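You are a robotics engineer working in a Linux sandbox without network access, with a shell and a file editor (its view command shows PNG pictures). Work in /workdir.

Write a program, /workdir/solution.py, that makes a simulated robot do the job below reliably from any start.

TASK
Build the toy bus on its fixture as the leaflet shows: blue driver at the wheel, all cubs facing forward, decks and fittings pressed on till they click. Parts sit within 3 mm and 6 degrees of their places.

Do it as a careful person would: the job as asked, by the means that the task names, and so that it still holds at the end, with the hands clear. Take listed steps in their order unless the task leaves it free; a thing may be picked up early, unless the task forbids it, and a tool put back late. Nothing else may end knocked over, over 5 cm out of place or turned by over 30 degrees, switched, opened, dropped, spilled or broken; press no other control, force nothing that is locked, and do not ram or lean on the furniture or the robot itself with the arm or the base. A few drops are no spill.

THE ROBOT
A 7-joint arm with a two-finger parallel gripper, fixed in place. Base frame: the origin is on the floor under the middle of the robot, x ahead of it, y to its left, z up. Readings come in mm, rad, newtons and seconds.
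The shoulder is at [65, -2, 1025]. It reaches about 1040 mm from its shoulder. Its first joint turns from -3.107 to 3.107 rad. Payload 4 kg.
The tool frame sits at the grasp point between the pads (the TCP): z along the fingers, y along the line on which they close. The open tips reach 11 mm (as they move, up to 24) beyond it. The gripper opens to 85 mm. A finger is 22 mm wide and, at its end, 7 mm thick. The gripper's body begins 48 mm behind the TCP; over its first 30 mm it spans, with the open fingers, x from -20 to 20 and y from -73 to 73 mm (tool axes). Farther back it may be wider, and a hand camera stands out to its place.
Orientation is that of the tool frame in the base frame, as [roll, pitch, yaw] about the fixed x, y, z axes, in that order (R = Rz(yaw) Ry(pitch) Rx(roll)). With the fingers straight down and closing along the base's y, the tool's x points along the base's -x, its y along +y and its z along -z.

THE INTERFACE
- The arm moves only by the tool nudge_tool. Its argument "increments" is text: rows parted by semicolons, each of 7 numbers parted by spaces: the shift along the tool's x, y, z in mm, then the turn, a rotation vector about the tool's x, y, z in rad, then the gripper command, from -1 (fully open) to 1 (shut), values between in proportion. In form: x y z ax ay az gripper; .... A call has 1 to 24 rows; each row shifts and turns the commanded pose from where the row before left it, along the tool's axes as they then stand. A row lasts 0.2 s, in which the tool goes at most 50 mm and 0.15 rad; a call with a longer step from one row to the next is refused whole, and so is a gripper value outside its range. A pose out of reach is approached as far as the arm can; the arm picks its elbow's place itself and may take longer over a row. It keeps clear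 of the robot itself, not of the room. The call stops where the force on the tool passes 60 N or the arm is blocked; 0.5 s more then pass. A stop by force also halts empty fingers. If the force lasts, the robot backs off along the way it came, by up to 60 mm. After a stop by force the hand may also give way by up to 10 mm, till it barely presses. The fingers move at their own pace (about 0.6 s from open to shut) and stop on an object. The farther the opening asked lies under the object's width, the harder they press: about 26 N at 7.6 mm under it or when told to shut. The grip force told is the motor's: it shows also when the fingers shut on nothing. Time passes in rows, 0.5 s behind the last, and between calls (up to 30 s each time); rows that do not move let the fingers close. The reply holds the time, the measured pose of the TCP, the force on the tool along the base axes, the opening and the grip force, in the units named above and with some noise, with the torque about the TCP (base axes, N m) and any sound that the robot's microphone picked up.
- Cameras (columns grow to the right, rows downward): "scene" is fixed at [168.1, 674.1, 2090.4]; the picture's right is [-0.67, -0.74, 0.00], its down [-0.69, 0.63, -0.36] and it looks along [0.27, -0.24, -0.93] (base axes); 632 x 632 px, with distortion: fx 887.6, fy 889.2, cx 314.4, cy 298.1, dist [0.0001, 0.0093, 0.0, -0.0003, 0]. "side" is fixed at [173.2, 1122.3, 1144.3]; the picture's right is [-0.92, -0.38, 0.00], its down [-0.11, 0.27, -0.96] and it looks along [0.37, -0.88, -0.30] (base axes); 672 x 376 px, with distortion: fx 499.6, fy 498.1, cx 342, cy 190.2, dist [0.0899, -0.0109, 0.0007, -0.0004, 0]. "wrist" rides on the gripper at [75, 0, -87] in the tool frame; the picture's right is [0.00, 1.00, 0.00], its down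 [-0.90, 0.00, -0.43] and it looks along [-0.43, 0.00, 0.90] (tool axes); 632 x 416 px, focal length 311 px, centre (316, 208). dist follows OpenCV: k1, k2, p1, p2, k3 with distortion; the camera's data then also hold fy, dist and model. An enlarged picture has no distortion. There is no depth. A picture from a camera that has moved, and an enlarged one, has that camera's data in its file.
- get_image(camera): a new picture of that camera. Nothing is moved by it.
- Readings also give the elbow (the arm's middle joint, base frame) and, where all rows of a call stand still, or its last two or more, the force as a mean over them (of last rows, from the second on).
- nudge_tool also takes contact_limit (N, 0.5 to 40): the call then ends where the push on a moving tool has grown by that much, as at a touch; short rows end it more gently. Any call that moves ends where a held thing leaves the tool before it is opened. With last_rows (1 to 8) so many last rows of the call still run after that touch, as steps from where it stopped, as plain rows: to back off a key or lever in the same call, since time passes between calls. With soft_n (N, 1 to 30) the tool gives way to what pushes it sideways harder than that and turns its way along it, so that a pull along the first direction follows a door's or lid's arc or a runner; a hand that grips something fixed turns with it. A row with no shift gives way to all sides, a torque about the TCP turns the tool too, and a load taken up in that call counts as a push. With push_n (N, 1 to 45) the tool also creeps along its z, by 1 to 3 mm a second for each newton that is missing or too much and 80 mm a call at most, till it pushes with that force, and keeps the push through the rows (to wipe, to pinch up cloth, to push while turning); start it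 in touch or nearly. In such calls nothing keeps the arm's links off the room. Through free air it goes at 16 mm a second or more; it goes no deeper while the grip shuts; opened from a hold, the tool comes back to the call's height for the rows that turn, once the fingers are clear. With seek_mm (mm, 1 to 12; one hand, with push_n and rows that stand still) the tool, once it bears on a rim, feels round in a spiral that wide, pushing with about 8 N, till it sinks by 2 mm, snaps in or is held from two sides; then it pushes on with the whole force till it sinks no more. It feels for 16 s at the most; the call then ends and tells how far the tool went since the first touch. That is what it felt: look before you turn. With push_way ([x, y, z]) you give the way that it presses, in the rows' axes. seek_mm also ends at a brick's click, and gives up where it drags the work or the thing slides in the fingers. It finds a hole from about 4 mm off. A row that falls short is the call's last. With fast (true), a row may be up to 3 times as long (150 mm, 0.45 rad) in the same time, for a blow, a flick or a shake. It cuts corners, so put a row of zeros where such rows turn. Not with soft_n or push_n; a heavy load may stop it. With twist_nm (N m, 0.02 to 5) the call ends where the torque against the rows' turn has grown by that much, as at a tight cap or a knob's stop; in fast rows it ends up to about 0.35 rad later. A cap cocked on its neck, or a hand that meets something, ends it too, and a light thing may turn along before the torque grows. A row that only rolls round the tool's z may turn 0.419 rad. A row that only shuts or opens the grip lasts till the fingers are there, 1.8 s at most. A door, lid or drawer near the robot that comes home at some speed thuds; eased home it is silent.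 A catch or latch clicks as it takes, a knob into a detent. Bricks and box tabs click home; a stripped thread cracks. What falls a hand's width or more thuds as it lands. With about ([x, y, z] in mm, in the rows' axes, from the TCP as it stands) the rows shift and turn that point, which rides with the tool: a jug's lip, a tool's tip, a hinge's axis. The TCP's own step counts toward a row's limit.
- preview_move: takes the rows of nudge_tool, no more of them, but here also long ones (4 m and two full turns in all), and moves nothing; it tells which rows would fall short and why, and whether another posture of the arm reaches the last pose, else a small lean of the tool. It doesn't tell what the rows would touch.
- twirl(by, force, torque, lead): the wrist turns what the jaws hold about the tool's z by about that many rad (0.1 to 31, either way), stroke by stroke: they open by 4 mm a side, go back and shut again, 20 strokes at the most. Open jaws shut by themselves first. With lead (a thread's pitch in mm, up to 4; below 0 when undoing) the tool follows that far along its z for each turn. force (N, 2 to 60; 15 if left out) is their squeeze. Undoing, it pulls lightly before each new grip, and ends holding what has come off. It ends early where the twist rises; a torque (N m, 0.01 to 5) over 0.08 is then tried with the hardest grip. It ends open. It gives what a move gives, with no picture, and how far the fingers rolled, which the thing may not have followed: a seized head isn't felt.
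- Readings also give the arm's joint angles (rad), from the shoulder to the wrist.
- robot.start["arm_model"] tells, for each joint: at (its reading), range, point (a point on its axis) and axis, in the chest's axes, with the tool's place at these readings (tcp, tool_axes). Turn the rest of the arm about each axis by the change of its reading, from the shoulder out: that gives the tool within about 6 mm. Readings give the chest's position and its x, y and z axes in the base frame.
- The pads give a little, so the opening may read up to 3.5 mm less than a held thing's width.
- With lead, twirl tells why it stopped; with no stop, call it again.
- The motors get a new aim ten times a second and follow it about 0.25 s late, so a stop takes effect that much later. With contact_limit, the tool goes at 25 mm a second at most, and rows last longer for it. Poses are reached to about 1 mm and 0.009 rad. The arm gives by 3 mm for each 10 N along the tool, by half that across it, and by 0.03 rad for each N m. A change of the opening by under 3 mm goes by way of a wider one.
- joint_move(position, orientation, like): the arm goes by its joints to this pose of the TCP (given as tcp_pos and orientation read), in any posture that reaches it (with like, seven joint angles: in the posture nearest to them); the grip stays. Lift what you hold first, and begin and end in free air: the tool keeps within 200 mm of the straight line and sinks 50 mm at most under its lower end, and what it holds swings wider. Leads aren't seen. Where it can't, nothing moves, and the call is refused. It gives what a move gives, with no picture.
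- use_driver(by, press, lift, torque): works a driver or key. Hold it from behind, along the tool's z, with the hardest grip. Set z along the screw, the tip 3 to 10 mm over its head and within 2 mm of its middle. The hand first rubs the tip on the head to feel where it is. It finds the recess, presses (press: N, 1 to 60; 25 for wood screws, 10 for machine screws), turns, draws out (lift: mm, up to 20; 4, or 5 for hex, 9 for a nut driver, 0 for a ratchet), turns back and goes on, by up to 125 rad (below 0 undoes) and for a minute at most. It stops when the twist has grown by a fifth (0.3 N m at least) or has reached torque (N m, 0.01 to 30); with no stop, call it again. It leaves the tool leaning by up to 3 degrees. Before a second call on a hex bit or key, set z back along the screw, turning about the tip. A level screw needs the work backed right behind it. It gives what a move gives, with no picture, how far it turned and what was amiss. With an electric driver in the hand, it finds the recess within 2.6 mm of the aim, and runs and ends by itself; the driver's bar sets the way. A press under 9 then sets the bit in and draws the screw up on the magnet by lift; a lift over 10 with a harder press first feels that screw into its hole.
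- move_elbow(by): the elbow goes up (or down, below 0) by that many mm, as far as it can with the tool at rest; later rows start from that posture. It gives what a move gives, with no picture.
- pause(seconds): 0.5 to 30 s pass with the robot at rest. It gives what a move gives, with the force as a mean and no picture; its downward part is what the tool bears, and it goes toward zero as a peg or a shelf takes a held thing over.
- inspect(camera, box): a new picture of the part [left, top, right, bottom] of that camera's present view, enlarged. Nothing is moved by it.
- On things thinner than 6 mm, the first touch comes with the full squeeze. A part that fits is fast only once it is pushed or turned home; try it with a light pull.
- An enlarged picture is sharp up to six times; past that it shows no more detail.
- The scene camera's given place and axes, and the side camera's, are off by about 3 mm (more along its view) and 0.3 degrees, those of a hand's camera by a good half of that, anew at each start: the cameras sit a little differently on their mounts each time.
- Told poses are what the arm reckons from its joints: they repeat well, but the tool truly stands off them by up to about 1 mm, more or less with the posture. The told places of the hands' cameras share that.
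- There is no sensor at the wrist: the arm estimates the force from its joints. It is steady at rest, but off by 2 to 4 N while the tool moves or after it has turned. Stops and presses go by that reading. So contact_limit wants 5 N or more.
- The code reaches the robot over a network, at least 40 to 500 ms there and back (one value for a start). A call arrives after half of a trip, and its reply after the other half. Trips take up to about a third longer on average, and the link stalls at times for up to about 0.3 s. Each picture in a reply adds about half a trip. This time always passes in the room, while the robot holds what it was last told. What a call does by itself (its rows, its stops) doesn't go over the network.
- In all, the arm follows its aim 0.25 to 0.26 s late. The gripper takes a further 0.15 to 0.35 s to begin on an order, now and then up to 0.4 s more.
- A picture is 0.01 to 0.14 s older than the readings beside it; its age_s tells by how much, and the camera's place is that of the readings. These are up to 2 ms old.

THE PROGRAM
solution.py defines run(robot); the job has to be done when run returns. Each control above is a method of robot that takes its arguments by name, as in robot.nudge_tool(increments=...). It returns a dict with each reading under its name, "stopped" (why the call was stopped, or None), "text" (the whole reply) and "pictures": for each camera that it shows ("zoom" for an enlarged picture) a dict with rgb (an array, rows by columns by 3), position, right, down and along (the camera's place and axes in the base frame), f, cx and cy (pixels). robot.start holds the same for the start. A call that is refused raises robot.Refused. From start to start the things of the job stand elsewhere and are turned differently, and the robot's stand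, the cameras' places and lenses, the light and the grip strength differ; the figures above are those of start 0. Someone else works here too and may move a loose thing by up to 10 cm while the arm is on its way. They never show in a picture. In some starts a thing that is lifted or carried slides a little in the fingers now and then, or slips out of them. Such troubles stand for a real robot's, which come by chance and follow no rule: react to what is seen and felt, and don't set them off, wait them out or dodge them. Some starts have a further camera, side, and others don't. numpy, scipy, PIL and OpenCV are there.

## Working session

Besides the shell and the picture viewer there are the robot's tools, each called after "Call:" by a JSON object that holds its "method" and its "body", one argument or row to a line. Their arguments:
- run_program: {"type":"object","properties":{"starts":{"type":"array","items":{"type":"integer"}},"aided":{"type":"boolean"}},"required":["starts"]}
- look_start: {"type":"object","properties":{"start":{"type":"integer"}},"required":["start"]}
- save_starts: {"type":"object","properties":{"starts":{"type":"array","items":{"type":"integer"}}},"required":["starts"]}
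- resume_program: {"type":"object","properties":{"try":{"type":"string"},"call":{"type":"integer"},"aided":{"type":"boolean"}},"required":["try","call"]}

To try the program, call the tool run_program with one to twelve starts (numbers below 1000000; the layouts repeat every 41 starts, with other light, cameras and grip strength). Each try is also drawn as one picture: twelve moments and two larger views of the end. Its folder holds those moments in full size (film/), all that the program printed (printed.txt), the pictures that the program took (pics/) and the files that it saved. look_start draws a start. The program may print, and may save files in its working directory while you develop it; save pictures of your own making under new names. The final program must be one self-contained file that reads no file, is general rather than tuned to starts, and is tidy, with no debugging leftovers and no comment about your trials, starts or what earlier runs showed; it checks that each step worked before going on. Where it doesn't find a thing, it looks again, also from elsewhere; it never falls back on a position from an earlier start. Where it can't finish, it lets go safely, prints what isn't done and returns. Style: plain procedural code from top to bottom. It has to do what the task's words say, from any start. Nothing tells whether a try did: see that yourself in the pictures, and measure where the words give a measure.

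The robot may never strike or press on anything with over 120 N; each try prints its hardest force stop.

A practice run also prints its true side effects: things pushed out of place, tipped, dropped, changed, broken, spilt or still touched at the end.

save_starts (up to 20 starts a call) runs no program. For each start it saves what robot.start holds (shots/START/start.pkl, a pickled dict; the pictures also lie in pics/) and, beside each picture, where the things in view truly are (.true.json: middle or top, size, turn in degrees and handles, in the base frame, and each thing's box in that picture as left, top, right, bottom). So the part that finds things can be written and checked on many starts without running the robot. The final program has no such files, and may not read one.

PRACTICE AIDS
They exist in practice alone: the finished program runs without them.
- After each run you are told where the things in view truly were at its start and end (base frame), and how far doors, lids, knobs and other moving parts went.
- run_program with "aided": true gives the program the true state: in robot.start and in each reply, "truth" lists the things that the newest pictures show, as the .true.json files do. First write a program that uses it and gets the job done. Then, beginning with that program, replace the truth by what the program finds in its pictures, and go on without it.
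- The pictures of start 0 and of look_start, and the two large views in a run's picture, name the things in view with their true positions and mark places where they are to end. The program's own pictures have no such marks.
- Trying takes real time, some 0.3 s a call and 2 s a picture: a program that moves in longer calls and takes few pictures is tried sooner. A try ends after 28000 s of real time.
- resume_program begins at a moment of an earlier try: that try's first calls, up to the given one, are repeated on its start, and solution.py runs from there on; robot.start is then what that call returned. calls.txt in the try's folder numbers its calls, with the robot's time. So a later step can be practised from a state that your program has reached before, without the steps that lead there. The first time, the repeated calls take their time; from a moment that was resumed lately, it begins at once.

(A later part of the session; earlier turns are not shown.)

View /workdir/dev/m1.png

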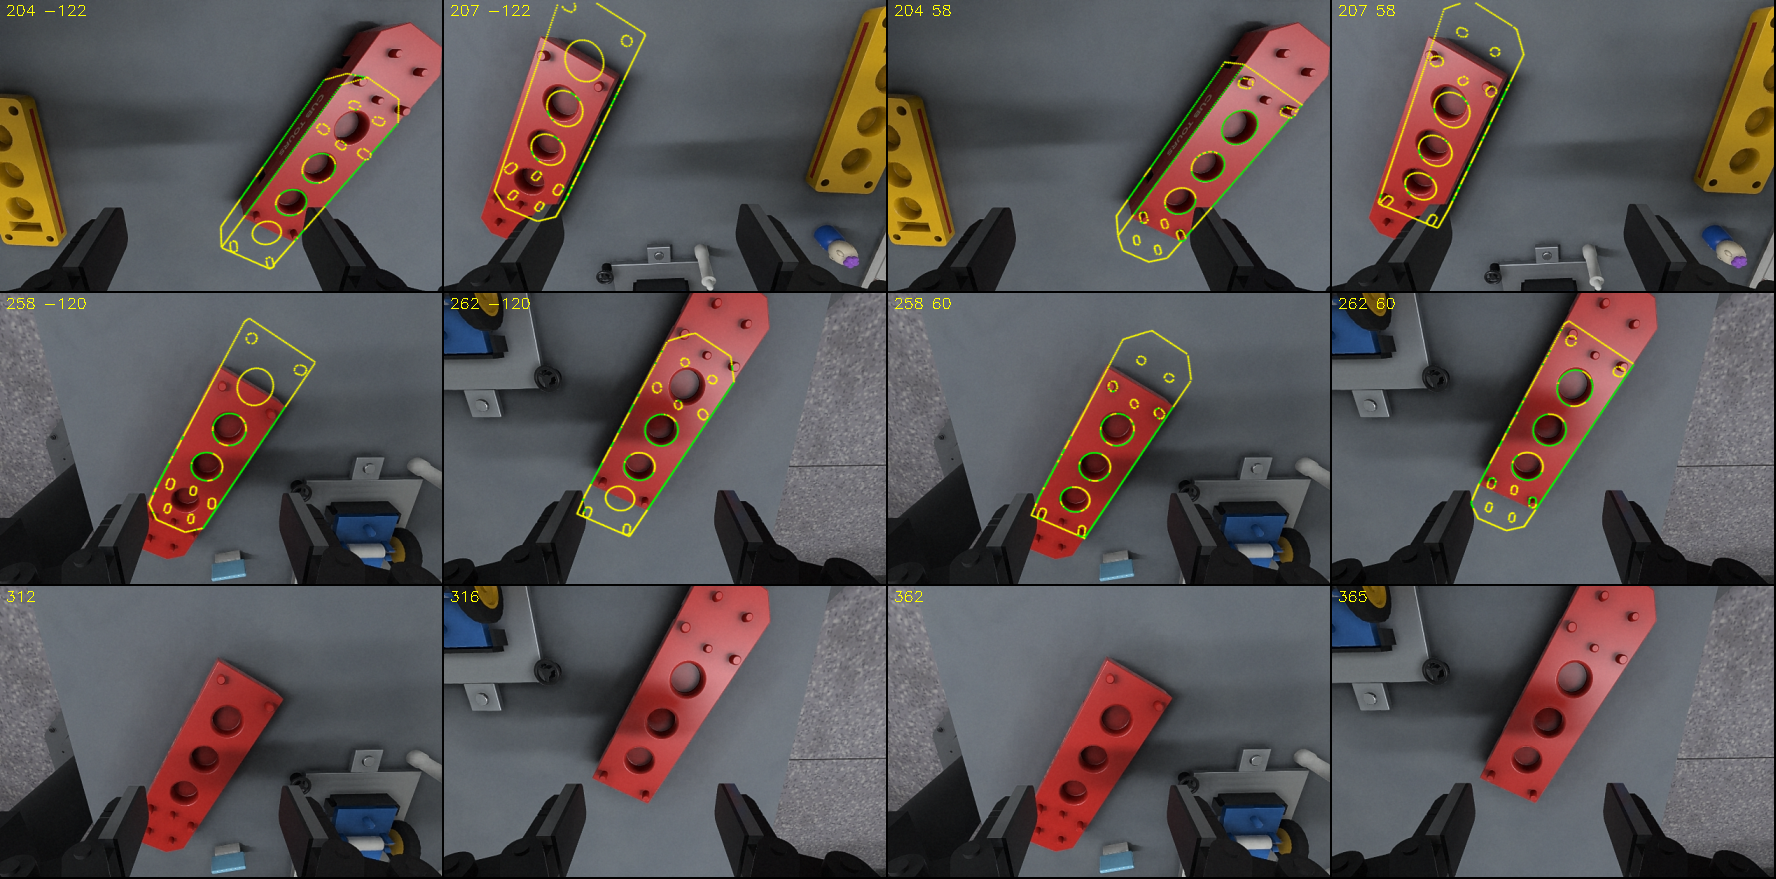

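```bash
cd /workdir && cat src/60_handle.py
```

```text
# ---------------------------------------------------------------- handling the parts

def fit(thing, views, span, slack, axes=np.eye(3), guess=None):
    """The thing's pose as the views show it, within the span of where it is thought to be, and the agreement."""
    shape, near = SHAPES[thing["kind"]], as_blockers(around(thing))
    T = search(shape, thing["T"] if guess is None else guess, views, span, near, axes)
    return refine(shape, T, views, slack, near, axes)


def ranked(thing, fits, views):
    """The fits, those first that the views bear out best."""
    shape, near = SHAPES[thing["kind"]], as_blockers(around(thing))
    return sorted(fits, key=lambda pair: -evidence(shape, pair[0], views, near))


def best_way_round(thing, T, views, slack):
    """The best fit among the pose's turns about the thing's own upright line."""
    shape, near = SHAPES[thing["kind"]], as_blockers(around(thing))
    yaws = range(0, shape["period"] or 1, 15 if thing["kind"] in ROUND else 180)
    return ranked(thing, [refine(shape, turned(shape, T, yaw), views, slack, near) for yaw in yaws], views)[0]


def strewn(shape, T, span, count, axes=np.eye(3)):
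    """Poses strewn within the span round T."""
    frame = pivot(shape, T, axes)
    return [frame @ twist(step) @ inverse(frame) @ T for step in RANDOM.uniform(-1, 1, (count, 6)) * span]


def fit_freely(thing, guesses, views):
    """The best fit in any posture that can be reached from these guesses."""
    shape, ground = SHAPES[thing["kind"]], relief(others(thing), STATE["table"])
    span, slack = np.array([3, 3, 3, 4, 4, 4]), (3, 3, 3, 6, 6, 6)
    fits = ranked(thing, [fit(thing, views, span, slack, guess=T) for T in guesses], views)
    for share, keep in ((1, 3), (0.6, 2), (0.3, 1)):
        scatter = share * np.array([6, 6, 12, 15, 15, 15])
        starts = [T for best, _ in fits[:keep] for T in strewn(shape, best, scatter, 8)]
        starts[::2] = [come_to_rest(shape, T, ground) for T in starts[::2]]
        fits = ranked(thing, fits[:keep] + [fit(thing, views, span, slack, guess=T) for T in starts], views)
        flips = [pose(centre) @ twist([0, 0, 0, 180, 0, 0]) @ pose(-centre)
                 for centre in (shape["middle"], shape["solids"][0].mean(0))]
        rivals = [best_way_round(thing, fits[0][0] @ flip, views, slack) for flip in (np.eye(4), *flips)]
        fits[0] = ranked(thing, [fits[0], *rivals], views)[0]
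    return righted(shape, fits[0][0]), fits[0][1]


def look_over(thing):
    """Measures a loose thing and its neighbours with the hand camera."""
    kind, shape, views = thing["kind"], SHAPES[thing["kind"]], two_views(thing, 28)
    slack, floor = (3, 3, 1.5, 0, 0, 8), thing["T"][2, 3]
    T, agreement = best_way_round(thing, fit(thing, views, (6, 6, 2, 0, 0, 10), slack)[0], views, slack)
    if agreement < 0.45 or not stands(thing):
        seed, floor = np.r_[middle_of(thing)[:2], corners_of(thing)[:, 2].min()], STATE["table"]
        found = [best_near(kind, views[0], seed, others(thing), rest) for rest in resting_turns(shape)]
        T, agreement = fit_freely(thing, [T, thing["T"]] + [guess["T"] for guess in found if guess["score"]], views)
    if lean_of(T) < 4 and abs(T[2, 3] - floor) < 2.5:
        T = refine(shape, pose(T[:3, 3], yaw_of(T)), views, slack, as_blockers(around(thing)))[0]
        T[2, 3] = floor
    if agreement < 0.33:
        STATE["mistaken"].append(thing)
        forget(thing, "isn't where it was")
    thing.update(T=T, measured=True)
    if kind == "cub":
        votes = [shirt_votes(T, view, as_blockers(around(thing))) for view in views]
        thing["shirt"] = {name: sum(vote[name] for vote in votes) for name in SHIRTS}
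    for other in around(thing, 20):
        if other["kind"] not in FURNITURE and not other.get("built"):
            T, agreement = fit(other, views, (4, 4, 0, 0, 0, 0), (2, 2, 0, 0, 0, 2))
            if agreement > 0.5:
                other["T"] = T


def settle(goal):
    """Goes to the goal and corrects what the arm misses it by."""
    for _ in range(3):
        go(goal)
        if np.abs(untwist(inverse(goal) @ STATE["tool"]) / [1, 1, 2, 1, 1, 0.6]).max() < 0.4:
            break


def lower(goal):
    """Goes down to the goal gently; tells by how much a touch kept the tool short of it."""
    reply = move(goal, stride=2.5, contact_limit=7)
    return STATE["tool"][2, 3] - goal[2, 3] if reply["stopped"] else 0.0


def press(goal, force):
    """Goes down to the goal, ever slower, and on till it pushes with that force; the hand then eases off."""
    rises = [25, 20, 16, 13, 10.5, 8, 6, 4, *np.arange(2.5, -0.6 * force - 3, -force / 8)]
    height = STATE["aimed"][2, 3] - goal[2, 3]
    if not move(*[raised(goal, rise) for rise in rises if rise < height - 0.5], contact_limit=force)["stopped"]:
        move(goal)


def reach_for(thing, plan):
    """Brings the open fingers down beside the thing, after a last look from just above it."""
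    set_grip(plan["opening"])
    tool = thing["T"] @ plan["pose"]
    above = max(corners_of(thing)[:, 2].max() + 8 - hand_bottom(tool, plan["opening"]), 15)
    travel(raised(tool, above))
    depth = 2 * (thing["kind"] in DECKS)  # Only a large part shows its distance in one picture.
    T, agreement = fit(thing, [hand_view(corners_of(thing))], (4, 4, depth, 0, 0, 0), (2, 2, depth, 0, 0, 0.5))
    if agreement < 0.28:
        forget(thing, "has been moved")
    T[2, 3] = thing["T"][2, 3]
    thing["T"], tool = T, T @ plan["pose"]
    go(raised(tool, above))
    if lower(tool) > 1.5:
        forget(thing, "stopped the fingers on their way down")


def holding():
    """Whether something keeps the fingers from closing as far as they are told."""
    return STATE["width"] > 42.5 * (1 - STATE["grip"]) + 2


def fit_in_hand(view, hold, tries):
    """How the held thing seems to sit in the fingers, and the agreement; it has slid only if that fits far better."""
    thing = STATE["held"]
    shape, near = SHAPES[thing["kind"]], as_blockers(around(thing))
    start, axes, rolls = view["tool"] @ hold, view["tool"][:3, :3], thing["kind"] in ROUND and shape["period"] > 0
    best = refine(shape, start, [view], (3, 0.3, 3, 0, 3, 0), near, axes)
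    most = 1.15 * evidence(shape, best[0], [view], near)
    for guess in strewn(shape, raised(start, -2), (4, 0, 6, 0, 12, 30 * rolls), tries, axes):
        T, agreement = fit(thing, [view], (3, 0, 4, 0, 6, 10 * rolls), (3, 0.3, 3, rolls, 6, 6 * rolls), axes, guess)
        slide = untwist(inverse(pivot(shape, start, axes)) @ T @ inverse(start) @ pivot(shape, start, axes))
        worth = evidence(shape, T, [view], near) * (1 - np.abs(slide) @ [0.01, 0.01, 0.005, 0.003, 0.003, 0.002])
        if worth > most:
            best, most = (T, agreement), worth
    return inverse(view["tool"]) @ best[0], best[1]


def pick(thing, plan):
    """Grips the thing and lifts it; a glance beforehand lets it be found again if it falls."""
    STATE["earlier view"] = glance(ASIDE)
    STATE["failed reaches"].append(thing["T"] @ plan["pose"])
    reach_for(thing, plan)
    set_grip(plan["width"] - 14)
    if not holding() or abs(STATE["width"] - plan["width"]) > (3.5 if stands(thing) else 6):
        set_grip(plan["opening"])
        forget(thing, "isn't between the fingers as it should be")
    STATE["failed reaches"].pop()
    missed = untwist(inverse(STATE["tool"]) @ thing["T"] @ plan["pose"]) * [1, 0, 1, 0, 1, 0]
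    STATE.update(held=thing, hold=twist(missed) @ inverse(plan["pose"]), plan=dict(plan, goal=thing["T"], fall=0))
    STATE["held view"] = hand_view(corners_of(thing))
    STATE["seeming"] = fit_in_hand(STATE["held view"], STATE["hold"], 0)[0]
    go(raised(STATE["aimed"], 20))


def look_in_hand():
    """Compares the held thing with how it looked before, and allows for what it has slid."""
    kind, then, before = STATE["held"]["kind"], STATE["seeming"], STATE["held view"]
    view = hand_view(corners_of(STATE["held"]))
    now, agreement = fit_in_hand(view, then, 24)
    if not holding() or agreement < 0.3:
        raise Setback("the %s can't be made out in the fingers" % kind)
    sights = [unit(apply(T, SHAPES[kind]["corners"]) - CAMERA[:3, 3]) for T in (now, then)]
    shift, roll = np.linalg.norm(sights[0] - sights[1], axis=1).mean(), abs(yaw_of(inverse(now) @ then))
    changed = edges_kept(SHAPES[kind], before["tool"] @ then, before, view) < 0.65
    if roll > 6 or changed and (shift > 0.005 or roll > 2.5):
        STATE.update({"hold": now @ inverse(then) @ STATE["hold"], "seeming": now, "held view": view})


def let_go(width):
    STATE["held"] = None
    set_grip(width)
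    move(raised(STATE["aimed"], 25))


def set_down(thing, plan):
    """Carries the held thing to the plan's goal, lowers it till it rests and lets it go."""
    tool = raised(plan["goal"], plan["fall"]) @ inverse(STATE["hold"])
    travel(raised(tool, HOVER))
    press(tool, 6)
    thing.update(T=plan["goal"], measured=False)
    thing.pop("place", None)
    let_go(max(plan["opening"], STATE["width"] + 7))


def rake(thing, plan):
    """Draws the thing along the table with the fingertips."""
    path, way, tips = plan["path"], plan["way"], (0, 0, tip_reach(plan["opening"]))
    set_grip(plan["opening"])
    travel(raised(path[0], 40))
    STATE["failed reaches"].append(path[0])
    if lower(path[0]) > 1.5:
        forget(thing, "stopped the fingers on their way down")
    move(*path, stride=6, contact_limit=18)
    drawn = max((apply(STATE["tool"], tips) - apply(path[0], tips)) @ way - 5, 0)
    thing.update(T=pose(way * drawn) @ thing["T"], measured=False)
    move(pose(-3 * way) @ STATE["aimed"], raised(STATE["aimed"], 40))


def shift_one(things, shunned=()):
    """Takes the next measure to park the first of the things that can be gripped; tells whether there is one."""
    for thing in things:
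        plan = moving_plan(thing, others(thing), shunned)
        if plan and thing.get("measured"):
            pick(thing, plan)
            set_down(thing, plan)
            STATE["earlier view"] = None
        elif plan:
            look_over(thing)
        if plan:
            return True
    return False


def make_way(thing, goal):
    """Takes one measure toward a grip on the thing: moves what is in the way, the thing itself, or a neighbour."""
    def distance(other):
        return np.linalg.norm(middle_of(other) - middle_of(thing))

    direct, moving = fitting_plan(thing, goal, fixed_things()), moving_plan(thing, fixed_things())
    if shift_one(in_the_way(thing, direct) + [thing] + in_the_way(thing, moving)):
        return
    plan = raking_plan(thing, others(thing))
    if plan:
        rake(thing, plan)
    elif not shift_one(sorted((other for other in loose_things() if 0 < distance(other) < 170), key=distance), [thing]):
        forget(thing, "offers no grip")


# ---------------------------------------------------------------- putting the parts on the bus

def insert(thing, goal):
    """Sets the held thing into its place and presses it home; a part that should click is held till it does."""
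    clicks, clicking = STATE["clicks"], thing["kind"] in CLICKING
    for _ in range(2):
        travel(raised(goal @ inverse(STATE["hold"]), HOVER))
        look_in_hand()
        tool = goal @ inverse(STATE["hold"])
        settle(raised(tool, HOVER))
        press(tool, 9)
        seated = thing["T"][2, 3] < goal[2, 3] + 2.6
        if seated and clicking and STATE["clicks"] == clicks:
            press(tool, 16)
        if STATE["clicks"] > clicks or (seated and holding() and not clicking):
            return
    STATE["unchecked"] = True
    raise Setback("the %s doesn't go into its place" % thing["kind"])


def press_with_fingertips(thing):
    """Presses on the middle of a part that sits in its place, till it clicks."""
    opening = 30 if thing["kind"] in DECKS else 0
    set_grip(opening)
    points, own = cloud(others(thing)), skin_of(thing)
    tools = [aim([*thing["T"][:2, 3], 0], yaw_of(thing["T"]) + heading) for heading in (ALONG if opening else ANY)]
    top = own[np.linalg.norm(own[:, :2] - thing["T"][:2, 3], axis=1) < 20, 2].max()
    tools = [raised(tool, top + tip_reach(opening)) for tool in tools]
    tool = max(tools, key=lambda tool: in_reach(tool) * clearance(tool, opening, points))
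    travel(raised(tool, 12))
    press(tool, 25)
    move(raised(STATE["aimed"], 30))
    set_grip(60)


def misfit(thing, T):
    """How far a built thing at T is from its place; 1 is as much as is let pass."""
    off = untwist(inverse(thing["place"]) @ T)
    off[5] = wrap(off[5], SHAPES[thing["kind"]]["period"] or 1)
    return np.max(np.abs(off) / [2, 2, 2.8, 4.5, 4.5, 3.5])


def turn_on_peg(thing):
    """Grips a round part that sits turned on its peg, turns it into its place and presses it home again."""
    start, rest = thing["T"], others(thing)
    turn = wrap(yaw_of(thing["place"]) - yaw_of(start), SHAPES[thing["kind"]]["period"])
    grips = open_grips(thing, grips_of(thing, range(-36, 37, 12)), rest)
    plan = best_plan(thing, grips, [start @ pose(yaw=turn)], rest)
    if plan:
        reach_for(thing, plan)
        set_grip(plan["width"] - 14)
        move(*[thing["T"] @ pose(yaw=yaw) @ plan["pose"] for yaw in np.linspace(0, turn, 12)], twist_nm=0.5)
        press(STATE["aimed"], 9)
        let_go(plan["opening"])


def riders(thing):
    """The parts that have been built on the thing."""
    return [other for other in fixed_things() if other.get("built") and other["built"][2] == thing["kind"]]


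def check_fit(thing):
    """Takes a close look at a built thing; if it sits wrong, and nothing holds it, it counts as loose again."""
    views, slack = two_views(thing, 14), (2, 2, 2, 2, 2, 5)
    free = thing["kind"] not in CLICKING and not riders(thing)
    T, agreement = best_way_round(thing, fit(thing, views, (3, 3, 3, 0, 0, 5), slack)[0], views, slack)
    if free and (agreement < 0.4 or misfit(thing, T) > 1):
        T, agreement = fit_freely(thing, [T, thing["T"]], views)
    thing["sits right"] = agreement > 0.3 and misfit(thing, T) < 1
    if thing["sits right"]:
        T = pose([*T[:2, 3], thing["place"][2, 3]], yaw_of(T))
        thing["T"] = T @ twist(untwist(inverse(T) @ thing["T"]) / 2) if thing["kind"] in DECKS else T
    elif free:
        STATE["unchecked"] = True
        if agreement < 0.33:
            forget(thing, "isn't in its place")
        thing.update(T=T, built=None)
        raise Setback("the %s doesn't sit right" % thing["kind"])
    elif thing["kind"] in TURNABLE:
        thing["T"] = pose(thing["place"][:3, 3], yaw_of(T))


def check_bus():
    """Looks over the topmost deck and all that stands on it; after a pop, what had clicked is pressed again."""
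    for deck in [thing for kind in DECKS for thing in fixed_things() if thing["kind"] == kind][-1:]:
        for thing in [deck] + riders(deck):
            if STATE["popped"] and thing["kind"] in CLICKING:
                press_with_fingertips(thing)
        check_fit(deck)
        views = two_views(deck, 40)
        for thing in riders(deck):
            if thing["kind"] not in CLICKING:
                T, agreement = fit(thing, views, (2, 2, 2, 0, 0, 8), (2, 2, 2, 2, 2, 5))
                if agreement < 0.45 or misfit(thing, T) > 1:
                    check_fit(thing)
    STATE.update(unchecked=False, popped=False)


def fit_on(thing, plan, step):
    pick(thing, plan)
    insert(thing, plan["goal"])
    let_go(STATE["width"] + 6)
    thing.update(built=step, T=plan["goal"], place=plan["goal"])
    check_fit(thing)
    for _ in range(2):
        if thing["kind"] in TURNABLE and not thing["sits right"]:
            turn_on_peg(thing)
            check_fit(thing)
    STATE["earlier view"] = None
```

```bash
cd /workdir && cat src/70_job.py && cat dev/t6.py
```

```text
# ---------------------------------------------------------------- the job

def begin(robot):
    model = robot.start["arm_model"]
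    points = np.array(model["point"])
    STATE.clear()
    STATE.update({"robot": robot, "grip": -1.0, "held": None, "clicks": 0, "popped": False, "things": [],
                  "mistaken": [], "failed reaches": [], "stale": True, "unchecked": False, "earlier view": None,
                  "wound up": True, "table": 740.0, "mount": np.eye(4), "scene mount": np.eye(4),
                  "wrist view": make_view(robot.start["pictures"]["wrist"]),
                  "scene view": make_view(robot.start["pictures"]["scene"]),
                  "shoulder": points[1] + robot.start["chest position"],
                  "arm lengths": np.linalg.norm(points[[3, 5]] - points[[1, 3]], axis=1),
                  "hand length": np.linalg.norm(model["tcp"] - points[5])})
    note(robot.start)
    STATE["aimed"] = STATE["tool"]


def find_in(view, middle, radius, fallen):
    found = find_things(view, middle, radius, STATE["things"], fallen, STATE["mistaken"])
    for thing in STATE["things"]:
        if thing["kind"] == "cub" and "shirt" not in thing:
            thing["shirt"] = shirt_votes(thing["T"], view)
    return found


def still_there(thing, view):
    shape, near = SHAPES[thing["kind"]], as_blockers(around(thing))
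    covered = hidden(skin_of(thing)[::10], view["pose"][:3, 3], near).mean() > 0.5
    return covered or judge(shape, thing["T"], view, near)[1] > 0.3


def lookouts():
    """Tool poses from which the hand camera sees round the bus and over the table, each with the spot it looks at."""
    found = [(tool, thing["T"][:3, 3]) for thing in STATE["things"]
             if thing["kind"] == "fixture" and thing.get("measured") for tool, _ in viewpoints(thing, 190)[::2]]
    for azimuth, distance in itertools.product(range(60, -31, -30), (400, 580)):
        tool = from_polar([distance, azimuth, STATE["table"] + 215, 0, 0, -12])
        found.append((tool, table_spot(azimuth, distance + 60)))
    return found


def take_stock():
    """Finds what is lacking: with the scene camera and the arm on either side, then with the hand camera.

    The first time it looks for things that stand upright; from then on also for things in any posture.
    """
    again = bool(STATE["things"])
    for azimuth in (ASIDE, 100):
        view = survey(azimuth)
        if azimuth == ASIDE:
            STATE["things"] = fixed_things() + [thing for thing in loose_things() if still_there(thing, view)]
        found = find_in(view, np.array([600, 200, STATE["table"]]), 650, again)
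        if azimuth == ASIDE:
            STATE["table view"], STATE["bare table"] = found
        if not lacking(STATE["things"]):
            break
    for tool, middle in lookouts() if lacking(STATE["things"]) else ():
        if lacking(STATE["things"]):
            travel(tool)
            find_in(hand_view(middle + box(-130, 130, -130, 130, 0, 1)), middle, 190, again)
    STATE["stale"] = bool(STATE["things"] and lacking(STATE["things"])) and not again


def next_part(kind, shirt):
    """The loose part that suits the step best: likeliest in colour, then nearest to the fixture."""
    def lead(thing):
        return thing["shirt"][shirt] - max(thing["shirt"][name] for name in SHIRTS if name != shirt) if shirt else 0

    parts = [thing for thing in loose_things()
             if thing["kind"] == kind and (lead(thing) >= 0 or not thing.get("measured"))]
    return min(parts, default=None, key=lambda thing: (-np.clip(round(lead(thing) * 20), -1, 1), from_fixture(thing)))


def from_fixture(thing):
    return np.linalg.norm(thing["T"][:2, 3] - the("fixture")["T"][:2, 3])


def hemmed_in():
    """The small parts that stand too near the fixture to be gripped once the bus is tall."""
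    return [thing for thing in loose_things() if thing["kind"] not in DECKS and from_fixture(thing) < 150
            and stands(thing) and not stays_in_reach(thing, next_grips(thing), [])]


def strays():
    """The loose things that have toppled or lie on others, topmost first; not those that are all but in place."""
    things = [thing for thing in loose_things()
              if not stands(thing) and ("place" not in thing or lean_of(inverse(thing["place"]) @ thing["T"]) > 8)]
    return sorted(things, key=lambda thing: -middle_of(thing)[2])


def open_steps():
    return [step for step in STEPS if not any(thing.get("built") is step for thing in STATE["things"])]


def advance(step):
    """Takes the next measure toward a step of the leaflet."""
    kind, shirt, support, place = step
    if not any(thing["kind"] == "fixture" for thing in STATE["things"]) or not next_part(kind, shirt):
        STATE["stale"] = True
        raise Setback("the %s or the fixture isn't to be found" % kind)
    thing, goal = next_part(kind, shirt), the(support)["T"] @ pose(place)
    if not the("fixture").get("measured"):
        calibrate(the("fixture"))
    elif shift_one(strays()):
        return
    elif STATE["unchecked"]:
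        check_bus()
    elif kind == "pillar" and shift_one(hemmed_in()):
        return
    elif not thing.get("measured"):
        look_over(thing)
    elif lean_of(thing["T"]) < 8 and (plan := fitting_plan(thing, goal, others(thing))):
        fit_on(thing, plan, step)
        STATE["unchecked"] = not open_steps() or open_steps()[0][0] in DECKS or STATE["popped"]
    else:
        make_way(thing, goal)


def recover():
    """Empties the hand: what it still holds is parked on the table, or else put back."""
    thing, plan = STATE["held"], STATE["plan"]
    if holding():
        set_down(thing, parking_plan(thing, [dict(plan, pose=inverse(STATE["hold"]))]) or plan)
    else:
        STATE.update(held=None, things=others(thing), stale=True, unchecked=True)
        set_grip(60)


def unwind():
    """Lifts the hand well clear and brings the joints to the posture in which the arm works, with the elbow up."""
    STATE["wound up"] = False
    move(*cruising(STATE["aimed"], 260, 500))
    azimuth = polar(STATE["tool"])[1]
    goal = from_polar([400, azimuth, STATE["shoulder"][2] + 30, 0, 0, 0])
    if height_of(STATE["tool"]) > 200:
        note(STATE["robot"].joint_move(position=goal[:3, 3].tolist(),
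                                       orientation=Rotation.from_matrix(goal[:3, :3]).as_euler("xyz").tolist(),
                                       like=[float(np.radians(azimuth)), 0.3, 0, 1.5, 0, 1.3, 0]))
        STATE["aimed"] = STATE["tool"]


def finish():
    """Lowers what the hand may still hold till it rests, lets it go, and tells how the job stands."""
    if STATE["held"]:
        lower(raised(STATE["aimed"], -height_of(STATE["aimed"])))
        let_go(STATE["width"] + 7)
    undone = [step[0] for step in open_steps()]
    undone += [thing["kind"] + " (sits wrong)" for thing in fixed_things() if not thing.get("sits right", True)]
    undone += ["the last check"] * STATE["unchecked"]
    print("Not done: " + ", ".join(undone) if undone else "The bus is built.")


def run(robot):
    begin(robot)
    setbacks = []
    for turn in range(300):
        hopeless = turn > 290 or any(setbacks.count(setback) > 5 for setback in setbacks)
        try:
            if STATE["wound up"]:
                unwind()
            elif STATE["held"]:
                recover()
            elif hopeless or not (open_steps() or STATE["unchecked"]):
                park(ASIDE)
                break
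            elif STATE["stale"]:
                take_stock()
            elif open_steps():
                advance(open_steps()[0])
            else:
                check_bus()
        except (Setback, robot.Refused) as setback:
            print("Setback:", setback)
            setbacks.append((len(open_steps()), str(setback)))
            if setbacks.count(setbacks[-1]) > 8:
                break
            move(raised(STATE["aimed"], 40))
    finish()
exec(open('/workdir/dev/lib1.py').read())
P=lambda n: pview('/workdir/runs/036_start34/pics/%03d_zoom.png'%n)
it=[]
s=SHAPES['lower deck']
for ns,xy,yaw in (((204,207),(477.7,462),-122.3),((258,262),(418,342),-120),((312,316),None,None),((362,365),None,None)):
    vs=[P(n) for n in ns]
    for v in vs:
        tool=v['told']@inverse(CAMERA); print(tool[:3,3],'lean %.1f yaw %.1f'%(180-lean_of(tool),yaw_of(tool)))
    if xy:
        for y in (yaw,yaw+180):
            T=search(s,pose((*xy,740),y),vs,(6,6,2,0,0,10)); T,a=refine(s,T,vs,(3,3,1.5,0,0,8))
            print(ns,y,T[:3,3],yaw_of(T),a,evidence(s,T,vs))
            it+=[('%d %.0f'%(n,y),overlay(s,T,v)) for n,v in zip(ns,vs)]
    else: it+=[(str(n),v['rgb']) for n,v in zip(ns,vs)]
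sheet(it,'/workdir/dev/m1.png',4,0.7)
```

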